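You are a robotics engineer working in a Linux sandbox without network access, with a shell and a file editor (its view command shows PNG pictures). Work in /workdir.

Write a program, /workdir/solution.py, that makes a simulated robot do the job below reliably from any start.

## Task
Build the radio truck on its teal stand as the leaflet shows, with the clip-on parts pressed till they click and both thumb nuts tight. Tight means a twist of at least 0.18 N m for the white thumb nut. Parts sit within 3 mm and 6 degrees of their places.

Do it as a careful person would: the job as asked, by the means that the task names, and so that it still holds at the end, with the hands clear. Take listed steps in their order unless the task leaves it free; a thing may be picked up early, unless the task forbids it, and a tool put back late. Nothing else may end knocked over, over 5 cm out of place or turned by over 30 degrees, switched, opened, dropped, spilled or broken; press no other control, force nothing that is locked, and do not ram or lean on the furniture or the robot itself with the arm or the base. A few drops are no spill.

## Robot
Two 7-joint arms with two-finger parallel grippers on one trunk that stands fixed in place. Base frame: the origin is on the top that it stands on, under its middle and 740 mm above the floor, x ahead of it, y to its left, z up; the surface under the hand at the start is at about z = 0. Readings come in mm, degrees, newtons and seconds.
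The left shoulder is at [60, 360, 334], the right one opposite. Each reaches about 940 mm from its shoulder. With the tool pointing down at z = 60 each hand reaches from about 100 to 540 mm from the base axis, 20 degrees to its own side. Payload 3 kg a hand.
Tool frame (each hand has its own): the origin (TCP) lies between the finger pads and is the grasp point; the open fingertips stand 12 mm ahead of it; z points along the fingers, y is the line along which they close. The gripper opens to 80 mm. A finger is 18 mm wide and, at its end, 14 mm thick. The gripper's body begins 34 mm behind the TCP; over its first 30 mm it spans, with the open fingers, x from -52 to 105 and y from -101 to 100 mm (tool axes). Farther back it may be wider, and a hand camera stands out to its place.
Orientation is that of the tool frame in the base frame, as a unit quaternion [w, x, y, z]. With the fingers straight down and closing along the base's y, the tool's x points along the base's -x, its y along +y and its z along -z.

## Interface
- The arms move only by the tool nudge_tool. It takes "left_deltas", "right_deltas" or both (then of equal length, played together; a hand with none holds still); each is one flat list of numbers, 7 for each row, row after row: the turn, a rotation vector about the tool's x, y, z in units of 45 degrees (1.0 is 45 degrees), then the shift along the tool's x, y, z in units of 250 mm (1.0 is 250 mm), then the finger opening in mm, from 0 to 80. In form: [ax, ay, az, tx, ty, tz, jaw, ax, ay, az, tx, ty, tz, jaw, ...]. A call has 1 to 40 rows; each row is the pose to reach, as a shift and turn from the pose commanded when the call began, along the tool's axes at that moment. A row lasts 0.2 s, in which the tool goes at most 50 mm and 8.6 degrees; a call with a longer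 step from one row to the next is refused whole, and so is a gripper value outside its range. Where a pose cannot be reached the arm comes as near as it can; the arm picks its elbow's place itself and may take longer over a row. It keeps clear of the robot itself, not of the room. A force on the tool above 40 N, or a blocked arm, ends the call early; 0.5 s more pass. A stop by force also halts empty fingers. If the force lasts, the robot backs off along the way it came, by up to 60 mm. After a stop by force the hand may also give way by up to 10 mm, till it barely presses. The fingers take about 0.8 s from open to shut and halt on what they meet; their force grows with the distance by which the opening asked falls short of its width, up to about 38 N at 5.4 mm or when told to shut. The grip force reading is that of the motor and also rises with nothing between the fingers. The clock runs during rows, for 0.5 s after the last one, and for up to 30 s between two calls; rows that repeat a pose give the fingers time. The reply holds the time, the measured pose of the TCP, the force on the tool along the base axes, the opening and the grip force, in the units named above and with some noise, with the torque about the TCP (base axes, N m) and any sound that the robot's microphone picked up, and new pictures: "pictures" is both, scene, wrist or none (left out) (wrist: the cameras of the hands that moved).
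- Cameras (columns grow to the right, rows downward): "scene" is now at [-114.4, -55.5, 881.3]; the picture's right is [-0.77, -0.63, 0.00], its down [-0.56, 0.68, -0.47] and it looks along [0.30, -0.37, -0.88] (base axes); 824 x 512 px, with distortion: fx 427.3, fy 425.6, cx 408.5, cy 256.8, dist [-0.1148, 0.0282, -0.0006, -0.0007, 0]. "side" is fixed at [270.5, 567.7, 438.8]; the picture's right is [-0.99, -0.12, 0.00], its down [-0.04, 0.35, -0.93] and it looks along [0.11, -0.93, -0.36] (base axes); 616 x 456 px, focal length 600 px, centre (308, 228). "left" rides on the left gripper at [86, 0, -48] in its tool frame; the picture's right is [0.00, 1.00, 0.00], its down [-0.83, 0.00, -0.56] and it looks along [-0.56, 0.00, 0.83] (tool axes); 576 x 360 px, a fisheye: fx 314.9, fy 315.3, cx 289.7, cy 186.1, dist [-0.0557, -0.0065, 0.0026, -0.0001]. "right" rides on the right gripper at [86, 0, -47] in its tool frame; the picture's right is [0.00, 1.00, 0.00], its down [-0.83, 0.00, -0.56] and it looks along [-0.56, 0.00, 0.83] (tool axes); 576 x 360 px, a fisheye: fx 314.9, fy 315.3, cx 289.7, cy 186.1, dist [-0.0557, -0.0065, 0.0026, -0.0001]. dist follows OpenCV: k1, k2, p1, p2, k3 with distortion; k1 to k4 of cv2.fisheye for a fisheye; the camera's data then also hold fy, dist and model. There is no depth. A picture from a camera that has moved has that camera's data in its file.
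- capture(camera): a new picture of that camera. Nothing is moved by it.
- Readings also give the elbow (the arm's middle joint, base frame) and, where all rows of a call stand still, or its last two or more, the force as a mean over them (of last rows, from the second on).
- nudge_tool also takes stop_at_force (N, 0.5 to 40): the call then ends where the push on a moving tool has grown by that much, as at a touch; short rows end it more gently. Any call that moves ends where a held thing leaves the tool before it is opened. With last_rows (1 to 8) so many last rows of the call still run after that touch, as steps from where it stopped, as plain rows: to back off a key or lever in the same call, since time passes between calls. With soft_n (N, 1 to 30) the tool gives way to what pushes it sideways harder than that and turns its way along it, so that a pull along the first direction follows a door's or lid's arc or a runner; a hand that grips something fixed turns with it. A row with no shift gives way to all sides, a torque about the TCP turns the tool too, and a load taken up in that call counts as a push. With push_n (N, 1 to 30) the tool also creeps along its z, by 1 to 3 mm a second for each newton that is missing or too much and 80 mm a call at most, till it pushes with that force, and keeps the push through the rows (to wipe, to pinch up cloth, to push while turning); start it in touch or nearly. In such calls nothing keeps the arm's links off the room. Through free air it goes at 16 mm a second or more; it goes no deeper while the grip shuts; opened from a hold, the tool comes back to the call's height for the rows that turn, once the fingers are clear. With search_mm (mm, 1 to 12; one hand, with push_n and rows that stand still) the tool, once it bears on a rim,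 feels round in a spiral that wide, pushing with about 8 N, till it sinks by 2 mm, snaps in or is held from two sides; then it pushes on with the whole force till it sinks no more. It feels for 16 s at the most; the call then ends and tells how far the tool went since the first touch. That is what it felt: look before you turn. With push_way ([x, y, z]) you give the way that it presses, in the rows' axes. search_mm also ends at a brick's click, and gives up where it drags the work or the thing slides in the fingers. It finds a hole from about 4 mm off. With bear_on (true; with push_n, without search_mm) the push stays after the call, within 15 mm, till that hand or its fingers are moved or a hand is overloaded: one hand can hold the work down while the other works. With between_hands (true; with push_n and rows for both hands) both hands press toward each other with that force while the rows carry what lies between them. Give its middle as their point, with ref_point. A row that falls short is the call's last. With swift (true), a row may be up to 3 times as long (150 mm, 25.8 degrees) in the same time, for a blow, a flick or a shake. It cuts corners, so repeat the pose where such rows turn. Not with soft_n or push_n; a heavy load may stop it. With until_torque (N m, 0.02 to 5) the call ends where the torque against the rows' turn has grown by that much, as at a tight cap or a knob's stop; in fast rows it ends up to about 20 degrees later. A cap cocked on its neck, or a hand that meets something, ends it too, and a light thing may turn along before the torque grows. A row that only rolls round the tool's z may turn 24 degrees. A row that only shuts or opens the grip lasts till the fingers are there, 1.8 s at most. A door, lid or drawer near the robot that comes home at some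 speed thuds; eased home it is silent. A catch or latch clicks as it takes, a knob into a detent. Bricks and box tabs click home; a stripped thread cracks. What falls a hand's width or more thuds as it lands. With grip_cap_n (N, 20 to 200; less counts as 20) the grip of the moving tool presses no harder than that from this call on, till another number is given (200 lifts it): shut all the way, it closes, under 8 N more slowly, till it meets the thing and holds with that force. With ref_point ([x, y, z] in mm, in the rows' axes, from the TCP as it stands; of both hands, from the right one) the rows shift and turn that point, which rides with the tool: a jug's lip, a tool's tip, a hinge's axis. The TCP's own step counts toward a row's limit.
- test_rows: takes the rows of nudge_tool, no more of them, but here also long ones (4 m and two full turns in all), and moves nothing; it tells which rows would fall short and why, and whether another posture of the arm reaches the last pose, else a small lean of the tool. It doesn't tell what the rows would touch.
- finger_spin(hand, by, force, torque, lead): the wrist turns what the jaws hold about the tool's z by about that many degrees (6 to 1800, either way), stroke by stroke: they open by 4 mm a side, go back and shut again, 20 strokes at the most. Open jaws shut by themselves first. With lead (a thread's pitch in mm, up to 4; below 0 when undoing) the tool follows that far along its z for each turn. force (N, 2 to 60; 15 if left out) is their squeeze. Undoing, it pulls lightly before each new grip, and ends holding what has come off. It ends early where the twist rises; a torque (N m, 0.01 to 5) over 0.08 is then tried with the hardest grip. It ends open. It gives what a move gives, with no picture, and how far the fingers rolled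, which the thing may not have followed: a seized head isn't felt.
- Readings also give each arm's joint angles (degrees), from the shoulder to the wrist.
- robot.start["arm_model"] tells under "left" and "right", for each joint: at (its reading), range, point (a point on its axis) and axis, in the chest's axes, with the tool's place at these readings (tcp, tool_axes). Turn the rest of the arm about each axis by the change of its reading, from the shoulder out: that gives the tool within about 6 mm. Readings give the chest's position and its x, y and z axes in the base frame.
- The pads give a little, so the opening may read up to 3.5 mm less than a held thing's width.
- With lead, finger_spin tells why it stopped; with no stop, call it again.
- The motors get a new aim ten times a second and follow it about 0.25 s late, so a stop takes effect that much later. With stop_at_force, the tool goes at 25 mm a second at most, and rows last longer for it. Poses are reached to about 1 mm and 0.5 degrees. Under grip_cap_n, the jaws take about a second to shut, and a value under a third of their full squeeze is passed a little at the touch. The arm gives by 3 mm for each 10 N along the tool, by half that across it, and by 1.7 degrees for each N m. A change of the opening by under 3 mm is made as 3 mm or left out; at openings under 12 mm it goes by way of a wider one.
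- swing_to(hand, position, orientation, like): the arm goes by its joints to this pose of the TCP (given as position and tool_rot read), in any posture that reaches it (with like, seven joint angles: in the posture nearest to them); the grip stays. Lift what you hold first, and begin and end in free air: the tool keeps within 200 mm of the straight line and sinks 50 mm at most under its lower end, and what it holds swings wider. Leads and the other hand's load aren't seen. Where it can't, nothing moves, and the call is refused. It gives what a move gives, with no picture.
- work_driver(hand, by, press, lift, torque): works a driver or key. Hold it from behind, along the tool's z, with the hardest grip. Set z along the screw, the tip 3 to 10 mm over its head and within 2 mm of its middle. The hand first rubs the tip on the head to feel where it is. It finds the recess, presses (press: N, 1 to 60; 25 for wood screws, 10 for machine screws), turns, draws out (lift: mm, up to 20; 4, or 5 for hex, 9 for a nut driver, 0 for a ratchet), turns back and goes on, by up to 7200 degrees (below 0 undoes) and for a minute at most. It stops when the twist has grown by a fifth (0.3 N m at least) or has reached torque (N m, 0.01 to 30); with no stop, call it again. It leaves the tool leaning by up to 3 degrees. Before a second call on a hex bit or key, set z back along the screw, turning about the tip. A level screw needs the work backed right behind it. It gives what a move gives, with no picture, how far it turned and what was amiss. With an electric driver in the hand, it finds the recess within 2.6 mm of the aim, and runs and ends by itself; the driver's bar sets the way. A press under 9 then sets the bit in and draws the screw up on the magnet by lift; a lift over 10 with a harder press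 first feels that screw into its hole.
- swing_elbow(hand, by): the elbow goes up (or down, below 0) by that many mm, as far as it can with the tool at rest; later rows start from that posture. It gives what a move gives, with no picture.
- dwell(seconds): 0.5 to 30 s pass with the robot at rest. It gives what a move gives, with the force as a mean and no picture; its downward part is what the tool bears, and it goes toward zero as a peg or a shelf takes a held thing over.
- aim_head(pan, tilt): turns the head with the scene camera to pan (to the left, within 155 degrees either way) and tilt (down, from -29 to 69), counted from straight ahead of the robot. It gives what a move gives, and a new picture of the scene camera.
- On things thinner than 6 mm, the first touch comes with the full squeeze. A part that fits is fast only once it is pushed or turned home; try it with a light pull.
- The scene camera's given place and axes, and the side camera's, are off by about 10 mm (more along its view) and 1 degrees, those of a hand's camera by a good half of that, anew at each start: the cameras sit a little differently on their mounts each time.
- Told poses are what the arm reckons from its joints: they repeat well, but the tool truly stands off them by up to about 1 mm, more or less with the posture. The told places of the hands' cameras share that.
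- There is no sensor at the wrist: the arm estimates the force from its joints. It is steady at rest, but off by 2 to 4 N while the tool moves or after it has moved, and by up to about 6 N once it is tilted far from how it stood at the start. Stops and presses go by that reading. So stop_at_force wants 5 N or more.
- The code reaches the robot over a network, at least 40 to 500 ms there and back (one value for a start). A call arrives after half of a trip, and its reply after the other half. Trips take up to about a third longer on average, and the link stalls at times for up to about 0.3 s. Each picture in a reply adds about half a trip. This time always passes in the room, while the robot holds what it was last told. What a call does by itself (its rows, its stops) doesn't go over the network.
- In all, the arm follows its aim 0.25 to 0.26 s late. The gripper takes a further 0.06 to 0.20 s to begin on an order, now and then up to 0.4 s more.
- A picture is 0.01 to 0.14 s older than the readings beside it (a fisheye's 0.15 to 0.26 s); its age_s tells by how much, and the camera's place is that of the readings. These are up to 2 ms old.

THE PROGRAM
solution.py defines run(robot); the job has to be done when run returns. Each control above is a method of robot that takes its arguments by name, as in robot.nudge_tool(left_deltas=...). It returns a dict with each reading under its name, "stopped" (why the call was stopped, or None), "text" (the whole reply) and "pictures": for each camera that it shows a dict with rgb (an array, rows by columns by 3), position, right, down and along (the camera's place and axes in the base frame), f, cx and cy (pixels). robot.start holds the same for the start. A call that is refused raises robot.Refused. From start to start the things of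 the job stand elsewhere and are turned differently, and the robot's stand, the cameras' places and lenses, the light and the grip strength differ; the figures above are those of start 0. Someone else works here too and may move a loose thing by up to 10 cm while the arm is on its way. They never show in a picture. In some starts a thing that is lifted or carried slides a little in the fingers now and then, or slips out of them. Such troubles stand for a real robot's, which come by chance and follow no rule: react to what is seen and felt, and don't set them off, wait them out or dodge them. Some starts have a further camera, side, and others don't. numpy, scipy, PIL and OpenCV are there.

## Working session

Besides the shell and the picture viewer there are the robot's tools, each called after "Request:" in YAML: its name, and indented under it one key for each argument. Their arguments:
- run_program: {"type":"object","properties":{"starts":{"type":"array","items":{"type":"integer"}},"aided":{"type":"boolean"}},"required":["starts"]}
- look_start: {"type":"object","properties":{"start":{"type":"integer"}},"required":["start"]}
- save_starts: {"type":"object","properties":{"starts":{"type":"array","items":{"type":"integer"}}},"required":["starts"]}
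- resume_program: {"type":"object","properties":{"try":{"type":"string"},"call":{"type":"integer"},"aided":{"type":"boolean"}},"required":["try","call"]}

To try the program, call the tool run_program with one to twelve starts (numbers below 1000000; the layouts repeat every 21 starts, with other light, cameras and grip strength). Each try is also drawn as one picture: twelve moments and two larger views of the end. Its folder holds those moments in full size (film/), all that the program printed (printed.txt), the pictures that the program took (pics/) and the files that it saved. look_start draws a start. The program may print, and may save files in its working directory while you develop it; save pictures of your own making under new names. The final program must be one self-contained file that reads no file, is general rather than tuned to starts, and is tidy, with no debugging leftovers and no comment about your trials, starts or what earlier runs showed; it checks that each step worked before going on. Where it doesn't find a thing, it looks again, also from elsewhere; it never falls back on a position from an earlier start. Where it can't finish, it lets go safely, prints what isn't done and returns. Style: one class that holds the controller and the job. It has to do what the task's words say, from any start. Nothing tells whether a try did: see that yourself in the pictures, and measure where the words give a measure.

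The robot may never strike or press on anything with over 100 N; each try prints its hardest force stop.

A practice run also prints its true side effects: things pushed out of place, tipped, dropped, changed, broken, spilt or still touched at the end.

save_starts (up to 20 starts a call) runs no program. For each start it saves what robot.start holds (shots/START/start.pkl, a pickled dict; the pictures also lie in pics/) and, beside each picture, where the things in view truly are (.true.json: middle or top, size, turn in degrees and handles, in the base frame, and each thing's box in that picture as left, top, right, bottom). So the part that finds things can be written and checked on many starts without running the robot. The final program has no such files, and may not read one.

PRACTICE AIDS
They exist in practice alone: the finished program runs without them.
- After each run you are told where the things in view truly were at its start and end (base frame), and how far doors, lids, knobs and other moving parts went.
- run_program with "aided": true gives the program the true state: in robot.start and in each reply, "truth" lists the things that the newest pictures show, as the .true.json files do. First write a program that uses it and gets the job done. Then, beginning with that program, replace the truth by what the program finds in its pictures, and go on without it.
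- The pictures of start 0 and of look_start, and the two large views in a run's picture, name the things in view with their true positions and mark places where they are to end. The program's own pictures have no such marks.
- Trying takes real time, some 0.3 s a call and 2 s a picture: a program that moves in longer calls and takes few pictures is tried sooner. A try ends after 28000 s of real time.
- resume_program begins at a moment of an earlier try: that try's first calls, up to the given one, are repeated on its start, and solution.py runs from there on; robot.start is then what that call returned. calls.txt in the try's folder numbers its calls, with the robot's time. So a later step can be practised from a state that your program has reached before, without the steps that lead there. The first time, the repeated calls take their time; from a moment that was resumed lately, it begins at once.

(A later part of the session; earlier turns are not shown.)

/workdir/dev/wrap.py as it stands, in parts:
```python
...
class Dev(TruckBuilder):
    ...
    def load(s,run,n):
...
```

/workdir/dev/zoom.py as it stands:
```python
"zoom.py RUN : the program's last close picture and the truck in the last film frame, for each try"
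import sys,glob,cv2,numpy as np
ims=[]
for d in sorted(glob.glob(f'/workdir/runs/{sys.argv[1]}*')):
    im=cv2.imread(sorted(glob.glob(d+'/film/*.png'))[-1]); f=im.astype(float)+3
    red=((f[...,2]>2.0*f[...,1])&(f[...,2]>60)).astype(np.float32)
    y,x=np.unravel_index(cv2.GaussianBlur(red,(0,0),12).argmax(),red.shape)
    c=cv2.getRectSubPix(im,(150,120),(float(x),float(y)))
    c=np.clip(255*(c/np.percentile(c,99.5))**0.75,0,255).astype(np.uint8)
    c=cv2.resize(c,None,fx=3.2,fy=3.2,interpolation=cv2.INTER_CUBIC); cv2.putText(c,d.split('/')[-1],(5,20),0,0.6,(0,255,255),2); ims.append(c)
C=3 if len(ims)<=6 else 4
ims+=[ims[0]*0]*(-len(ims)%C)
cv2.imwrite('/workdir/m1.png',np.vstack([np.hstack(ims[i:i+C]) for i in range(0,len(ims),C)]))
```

View /workdir/m2.png

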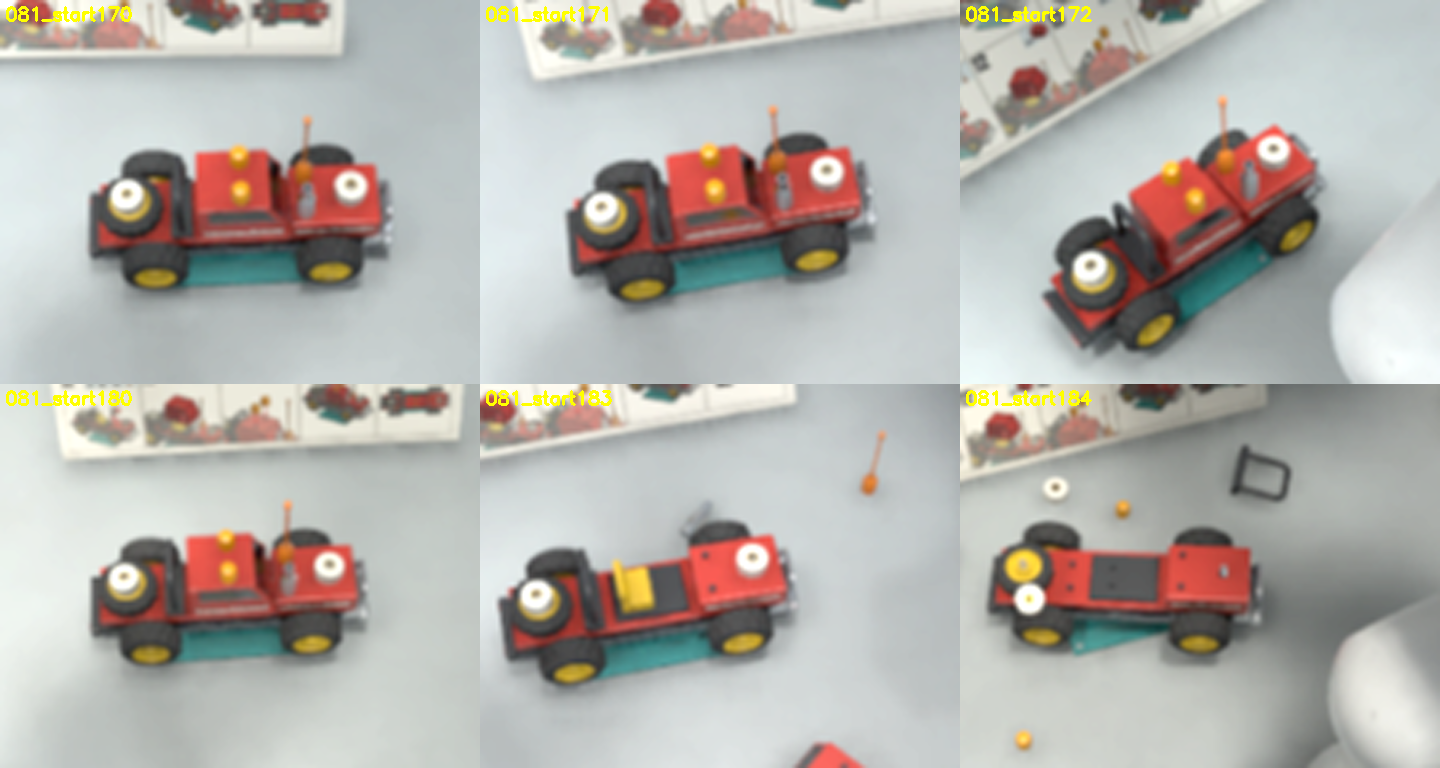

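Request:
run_program:
  starts: [194,195,196,197,198]

```text
start 194: the program ran to its end; ended at 2234 s after 983 calls; force stops 0; side effects: none; picture: runs/082_start194/film.png
truly, at the start (base frame, mm): truck chassis middle [196.0, -569.0, 33.0], turned 93.0 degrees; truck battery middle [383.0, -135.0, 9.0], turned -69.0 degrees; plain axle middle [283.0, -15.0, 27.0], turned 117.0 degrees; geared axle middle [158.0, 49.0, 27.0], turned -22.0 degrees; truck body middle [286.0, -488.0, 18.0], turned -86.0 degrees; spare wheel middle [410.0, 3.0, 9.0], turned -165.0 degrees; truck motor middle [431.0, 75.0, 10.0], turned -73.0 degrees; radio receiver middle [188.0, -214.0, 8.0], turned 111.0 degrees; truck bumper middle [114.0, -198.0, 7.0], turned 174.0 degrees; bull bar middle [247.0, -304.0, 13.0], turned 80.0 degrees; white thumb nut middle [434.0, -273.0, 7.0], turned -2.0 degrees; white thumb nut middle [214.0, -366.0, 7.0], turned 29.0 degrees; truck seat middle [476.0, -444.0, 17.0], turned 136.0 degrees; roll bar middle [119.0, -77.0, 6.0], turned 80.0 degrees; truck aerial middle [486.0, 7.0, 46.0], turned -85.0 degrees; exhaust stack middle [381.0, -349.0, 7.0], turned -49.0 degrees
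truly, at the end (base frame, mm): truck chassis middle [325.0, -200.0, 67.0], turned -90.0 degrees; truck battery middle [325.0, -190.0, 51.0], turned -90.0 degrees; plain axle middle [324.0, -272.0, 53.0], turned 90.0 degrees; geared axle middle [325.0, -128.0, 53.0], turned -91.0 degrees; truck body middle [325.0, -199.0, 74.0], turned -90.0 degrees; spare wheel middle [325.0, -111.0, 79.0], turned -162.0 degrees; truck motor middle [329.0, -143.0, 52.0], turned -91.0 degrees; radio receiver middle [325.0, -237.0, 50.0], turned 89.0 degrees; truck bumper middle [326.0, -86.0, 49.0], turned -90.0 degrees; bull bar middle [324.0, -315.0, 62.0], turned -90.0 degrees; white thumb nut middle [326.0, -110.0, 95.0], turned -92.0 degrees; white thumb nut middle [324.0, -290.0, 95.0], turned 13.0 degrees; truck seat middle [325.0, -189.0, 91.0], turned -91.0 degrees; roll bar middle [325.0, -152.0, 100.0], turned 90.0 degrees; truck aerial middle [340.0, -254.0, 134.0], turned 141.0 degrees; exhaust stack middle [308.0, -253.0, 109.0], turned -59.0 degrees
The truck is built.

start 195: the program ran to its end; ended at 5242 s after 2437 calls; force stops 0; side effects: none; picture: runs/082_start195/film.png
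truly, at the start (base frame, mm): truck chassis middle [202.0, -655.0, 33.0], turned 96.0 degrees; truck battery middle [153.0, 54.0, 9.0], turned -68.0 degrees; plain axle middle [433.0, 15.0, 27.0], turned 47.0 degrees; geared axle middle [15.0, -164.0, 27.0], turned 133.0 degrees; truck body middle [291.0, -527.0, 18.0], turned -92.0 degrees; spare wheel middle [282.0, -54.0, 9.0], turned -122.0 degrees; truck motor middle [369.0, -346.0, 10.0], turned 140.0 degrees; radio receiver middle [427.0, -251.0, 8.0], turned 105.0 degrees; truck bumper middle [161.0, -99.0, 7.0], turned 176.0 degrees; bull bar middle [395.0, -464.0, 13.0], turned 23.0 degrees; white thumb nut middle [99.0, -521.0, 7.0], turned 7.0 degrees; white thumb nut middle [178.0, -265.0, 7.0], turned -5.0 degrees; truck seat middle [402.0, -596.0, 17.0], turned -20.0 degrees; roll bar middle [397.0, -176.0, 6.0], turned -167.0 degrees; truck aerial middle [424.0, -117.0, 46.0], turned -94.0 degrees; exhaust stack middle [224.0, 51.0, 7.0], turned -130.0 degrees
truly, at the end (base frame, mm): truck chassis middle [224.0, -248.0, 56.0], turned -89.0 degrees; truck battery middle [230.0, -237.0, 41.0], turned 91.0 degrees; plain axle middle [231.0, -320.0, 45.0], turned -75.0 degrees; geared axle middle [230.0, -176.0, 44.0], turned -64.0 degrees; truck body middle [221.0, -247.0, 63.0], turned -89.0 degrees; spare wheel middle [218.0, -158.0, 67.0], turned -90.0 degrees; truck motor middle [232.0, -190.0, 43.0], turned -89.0 degrees; radio receiver middle [231.0, -285.0, 41.0], turned -89.0 degrees; truck bumper middle [230.0, -133.0, 39.0], turned -89.0 degrees; bull bar middle [227.0, -362.0, 52.0], turned -89.0 degrees; white thumb nut middle [350.0, -281.0, 7.0], turned 21.0 degrees; white thumb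 nut middle [212.0, -158.0, 82.0], turned 179.0 degrees; truck seat middle [402.0, -596.0, 17.0], turned -20.0 degrees; roll bar middle [205.0, -16.0, 6.0], turned 30.0 degrees; truck aerial middle [424.0, -117.0, 46.0], turned -94.0 degrees; exhaust stack middle [224.0, 51.0, 7.0], turned -130.0 degrees
Not fitted: chassis, battery, geared axle, plain axle, body, spare wheel, nut, nut, roll bar, seat, exhaust, aerial, cab, beacon, beacon

start 196: the program ran to its end; ended at 3585 s after 1556 calls; force stops 0; side effects: none; picture: runs/082_start196/film.png
truly, at the start (base frame, mm): truck chassis middle [221.0, -369.0, 33.0], turned 86.0 degrees; truck battery middle [457.0, -67.0, 9.0], turned 116.0 degrees; plain axle middle [297.0, 61.0, 27.0], turned -55.0 degrees; geared axle middle [132.0, -91.0, 27.0], turned 37.0 degrees; truck body middle [321.0, -264.0, 18.0], turned -79.0 degrees; spare wheel middle [230.0, 279.0, 9.0], turned -154.0 degrees; truck motor middle [422.0, 240.0, 10.0], turned -116.0 degrees; radio receiver middle [305.0, 182.0, 8.0], turned -38.0 degrees; truck bumper middle [580.0, -253.0, 7.0], turned -103.0 degrees; bull bar middle [261.0, -65.0, 13.0], turned -78.0 degrees; white thumb nut middle [197.0, 8.0, 7.0], turned 72.0 degrees; white thumb nut middle [78.0, 113.0, 7.0], turned -84.0 degrees; truck seat middle [406.0, -209.0, 17.0], turned -110.0 degrees; roll bar middle [439.0, 70.0, 6.0], turned -146.0 degrees; truck aerial middle [505.0, 93.0, 46.0], turned -93.0 degrees; exhaust stack middle [377.0, 190.0, 7.0], turned -35.0 degrees
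truly, at the end (base frame, mm): truck chassis middle [325.0, 0.0, 67.0], turned -89.0 degrees; truck battery middle [325.0, 10.0, 51.0], turned 91.0 degrees; plain axle middle [325.0, -72.0, 53.0], turned -89.0 degrees; geared axle middle [325.0, 72.0, 53.0], turned -89.0 degrees; truck body middle [325.0, 1.0, 74.0], turned -89.0 degrees; spare wheel middle [324.0, 89.0, 79.0], turned -93.0 degrees; truck motor middle [327.0, 57.0, 52.0], turned -89.0 degrees; radio receiver middle [326.0, -37.0, 50.0], turned -89.0 degrees; truck bumper middle [323.0, 114.0, 49.0], turned -90.0 degrees; bull bar middle [327.0, -115.0, 62.0], turned -89.0 degrees; white thumb nut middle [326.0, -90.0, 95.0], turned -168.0 degrees; white thumb nut middle [324.0, 90.0, 95.0], turned -98.0 degrees; truck seat middle [325.0, 11.0, 91.0], turned -89.0 degrees; roll bar middle [325.0, 48.0, 100.0], turned 91.0 degrees; truck aerial middle [342.0, -53.0, 134.0], turned 56.0 degrees; exhaust stack middle [310.0, -53.0, 109.0], turned -71.0 degrees
Not fitted: beacon

start 197: the program ran to its end; ended at 2455 s after 1040 calls; force stops 0; side effects: none; picture: runs/082_start197/film.png
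truly, at the start (base frame, mm): truck chassis middle [230.0, -303.0, 33.0], turned -91.0 degrees; truck battery middle [180.0, -58.0, 9.0], turned 21.0 degrees; plain axle middle [39.0, 136.0, 27.0], turned -71.0 degrees; geared axle middle [401.0, 226.0, 27.0], turned 156.0 degrees; truck body middle [304.0, -407.0, 18.0], turned 90.0 degrees; spare wheel middle [519.0, 288.0, 9.0], turned 65.0 degrees; truck motor middle [145.0, 105.0, 10.0], turned -139.0 degrees; radio receiver middle [397.0, 111.0, 8.0], turned -123.0 degrees; truck bumper middle [304.0, -118.0, 7.0], turned 73.0 degrees; bull bar middle [372.0, -266.0, 13.0], turned -172.0 degrees; white thumb nut middle [164.0, -286.0, 7.0], turned 40.0 degrees; white thumb nut middle [73.0, -109.0, 7.0], turned -24.0 degrees; truck seat middle [435.0, -303.0, 17.0], turned 48.0 degrees; roll bar middle [285.0, 166.0, 6.0], turned 140.0 degrees; truck aerial middle [480.0, 65.0, 46.0], turned -84.0 degrees; exhaust stack middle [404.0, -26.0, 7.0], turned 56.0 degrees
truly, at the end (base frame, mm): truck chassis middle [325.0, 1.0, 67.0], turned -90.0 degrees; truck battery middle [325.0, 10.0, 51.0], turned -90.0 degrees; plain axle middle [325.0, -71.0, 53.0], turned -90.0 degrees; geared axle middle [324.0, 73.0, 53.0], turned -90.0 degrees; truck body middle [325.0, 2.0, 74.0], turned -90.0 degrees; spare wheel middle [325.0, 90.0, 79.0], turned -161.0 degrees; truck motor middle [328.0, 58.0, 52.0], turned -90.0 degrees; radio receiver middle [325.0, -36.0, 50.0], turned -90.0 degrees; truck bumper middle [325.0, 115.0, 49.0], turned -90.0 degrees; bull bar middle [325.0, -114.0, 62.0], turned -90.0 degrees; white thumb nut middle [325.0, 91.0, 95.0], turned 176.0 degrees; white thumb nut middle [325.0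, -89.0, 95.0], turned 4.0 degrees; truck seat middle [325.0, 12.0, 91.0], turned -90.0 degrees; roll bar middle [325.0, 49.0, 100.0], turned 91.0 degrees; truck aerial middle [341.0, -52.0, 134.0], turned 22.0 degrees; exhaust stack middle [309.0, -52.0, 109.0], turned 12.0 degrees
The exhaust slipped out of the fingers.
The seat slipped out of the fingers.
The truck is built.

start 198: the program ran to its end; ended at 2083 s after 987 calls; force stops 0; side effects: none; picture: runs/082_start198/film.png
truly, at the start (base frame, mm): truck chassis middle [205.0, -317.0, 33.0], turned -81.0 degrees; truck battery middle [422.0, 42.0, 9.0], turned 133.0 degrees; plain axle middle [120.0, 11.0, 27.0], turned -172.0 degrees; geared axle middle [316.0, 190.0, 27.0], turned 17.0 degrees; truck body middle [332.0, -323.0, 18.0], turned -91.0 degrees; spare wheel middle [221.0, 82.0, 9.0], turned -166.0 degrees; truck motor middle [594.0, 245.0, 10.0], turned 128.0 degrees; radio receiver middle [274.0, -85.0, 8.0], turned 102.0 degrees; truck bumper middle [467.0, -75.0, 7.0], turned -156.0 degrees; bull bar middle [154.0, -87.0, 13.0], turned -103.0 degrees; white thumb nut middle [23.0, -123.0, 7.0], turned 175.0 degrees; white thumb nut middle [487.0, -196.0, 7.0], turned -96.0 degrees; truck seat middle [429.0, -167.0, 17.0], turned -172.0 degrees; roll bar middle [421.0, 314.0, 6.0], turned -158.0 degrees; truck aerial middle [477.0, 157.0, 46.0], turned -107.0 degrees; exhaust stack middle [126.0, -139.0, 7.0], turned -6.0 degrees
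truly, at the end (base frame, mm): truck chassis middle [325.0, 0.0, 67.0], turned -90.0 degrees; truck battery middle [325.0, 10.0, 51.0], turned 90.0 degrees; plain axle middle [325.0, -72.0, 53.0], turned -90.0 degrees; geared axle middle [325.0, 72.0, 53.0], turned -90.0 degrees; truck body middle [326.0, 0.0, 74.0], turned -90.0 degrees; spare wheel middle [325.0, 89.0, 79.0], turned 89.0 degrees; truck motor middle [328.0, 57.0, 52.0], turned -90.0 degrees; radio receiver middle [325.0, -37.0, 50.0], turned 90.0 degrees; truck bumper middle [325.0, 114.0, 49.0], turned -90.0 degrees; bull bar middle [325.0, -115.0, 62.0], turned -89.0 degrees; white thumb nut middle [325.0, 90.0, 95.0], turned -34.0 degrees; white thumb nut middle [325.0, -90.0, 95.0], turned -172.0 degrees; truck seat middle [326.0, 10.0, 91.0], turned -90.0 degrees; roll bar middle [326.0, 47.0, 100.0], turned 90.0 degrees; truck aerial middle [342.0, -54.0, 134.0], turned 166.0 degrees; exhaust stack middle [310.0, -54.0, 109.0], turned -59.0 degrees
The truck is built.
```

```bash
cd /workdir; ./py dev/zoom.py 082; cp m1.png m2.png; grep -a "finger_spin" runs/082_start195/calls.txt | tr '\n' ';'; echo; ./py - <<'E'
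import glob,json
fs=sorted(glob.glob('/workdir/runs/082_start195/pics/*.json'),key=lambda f:int(f.split('/')[-1].split('_')[0]))
c=[int(l.split()[0]) for l in open('/workdir/runs/082_start195/calls.txt') if 'finger_spin' in l]
for f in fs:
    n=int(f.split('/')[-1].split('_')[0])
    if c[0]+20<n<c[-1]+170:
        j=json.load(open(f)); print(n,f.split('_')[-1][:1],[round(x) for x in j['position']],end='; ')
E
```

```text
775 1594.5 s finger_spin;778 1647.7 s finger_spin;781 1702.7 s finger_spin;784 1720.1 s finger_spin;846 1852.9 s finger_spin;
796 l [201, -117, 187]; 798 l [200, -118, 169]; 802 l [200, -118, 157]; 807 l [200, -117, 194]; 810 l [317, -85, 222]; 812 l [317, -85, 192]; 814 l [317, -85, 176]; 818 l [355, 25, 182]; 820 l [354, 24, 102]; 823 l [356, 25, 61]; 827 l [317, -85, 210]; 829 l [317, -84, 185]; 831 l [316, -85, 167]; 836 l [317, -85, 156]; 852 l [359, -145, 210]; 857 r [89, -487, 228]; 859 r [89, -487, 148]; 862 r [89, -487, 108]; 868 r [326, -35, 228]; 880 l [318, -265, 221]; 882 l [318, -265, 191]; 884 l [318, -265, 176]; 893 l [326, 84, 182]; 895 l [326, 84, 102]; 898 l [326, 84, 62]; 903 l [318, -265, 210]; 905 l [318, -265, 186]; 907 l [319, -265, 168]; 910 l [318, -265, 156]; 915 l [305, -259, 210]; 919 l [310, -399, 257]; 921 l [384, -351, 230]; 923 l [272, -254, 257]; 925 l [234, -300, 270]; 929 l [346, -375, 257]; 931 l [386, -384, 231]; 933 l [320, -230, 230]; 935 l [240, -410, 256]; 937 l [176, -317, 237]; 939 l [262, -292, 228]; 941 l [220, -353, 244]; 943 l [284, -380, 243]; 945 l [263, -168, 227]; 947 l [151, -250, 237]; 949 l [325, -335, 249]; 953 l [403, -400, 247]; 955 l [454, -371, 229]; 957 l [360, -454, 229]; 959 l [205, -256, 245]; 961 l [345, -286, 228]; 963 l [349, -157, 202]; 965 l [318, -139, 202]; 967 l [261, -293, 240];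 969 l [334, -201, 228]; 971 l [361, -171, 202]; 973 l [273, -165, 228]; 975 l [300, -278, 241]; 977 l [205, -316, 232]; 979 l [290, -330, 227]; 982 l [385, -225, 225]; 984 l [128, -186, 250]; 986 l [187, -364, 250]; 988 l [461, -198, 242]; 990 l [369, -280, 244]; 992 l [316, -260, 226]; 994 l [197, -121, 241]; 996 l [248, -146, 247]; 999 l [34, -67, 225]; 1001 l [396, -83, 247]; 1004 l [471, -376, 250]; 1006 l [407, -472, 237]; 1011 r [427, -482, 240]; 1013 r [298, -392, 250]; 1015 r [308, -465, 247]; 
```

View /workdir/m2.png

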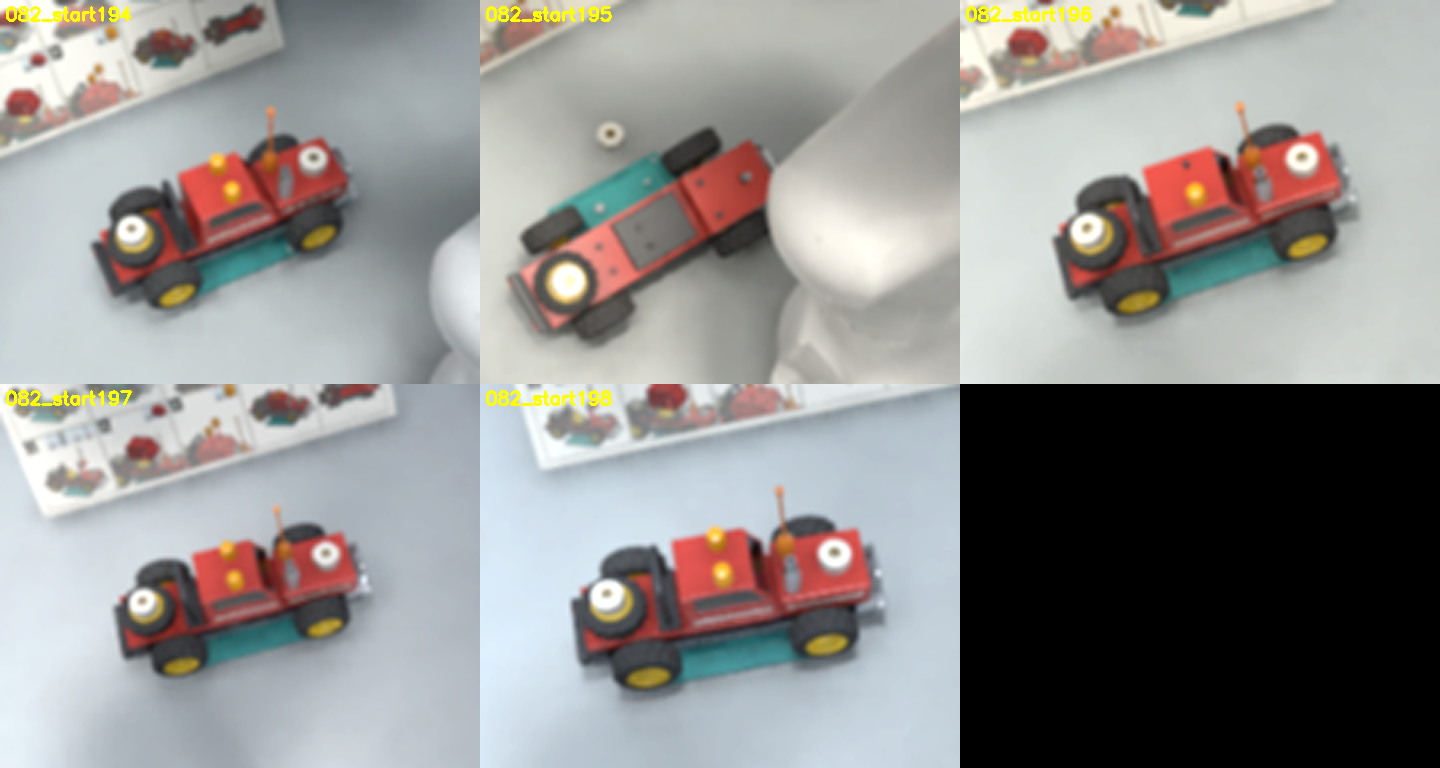

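View /workdir/runs/082_start196/film.png

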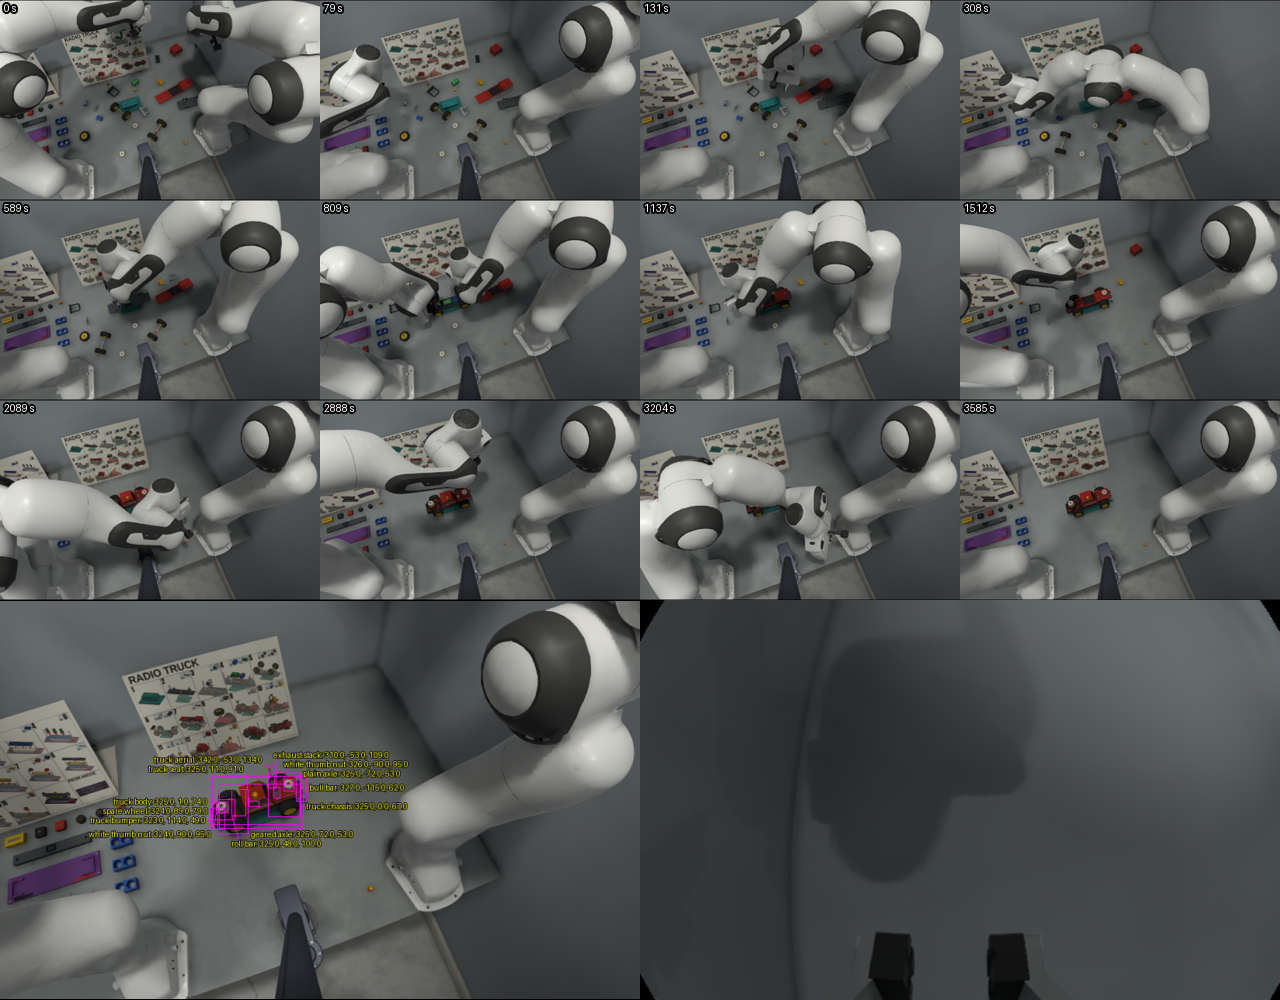

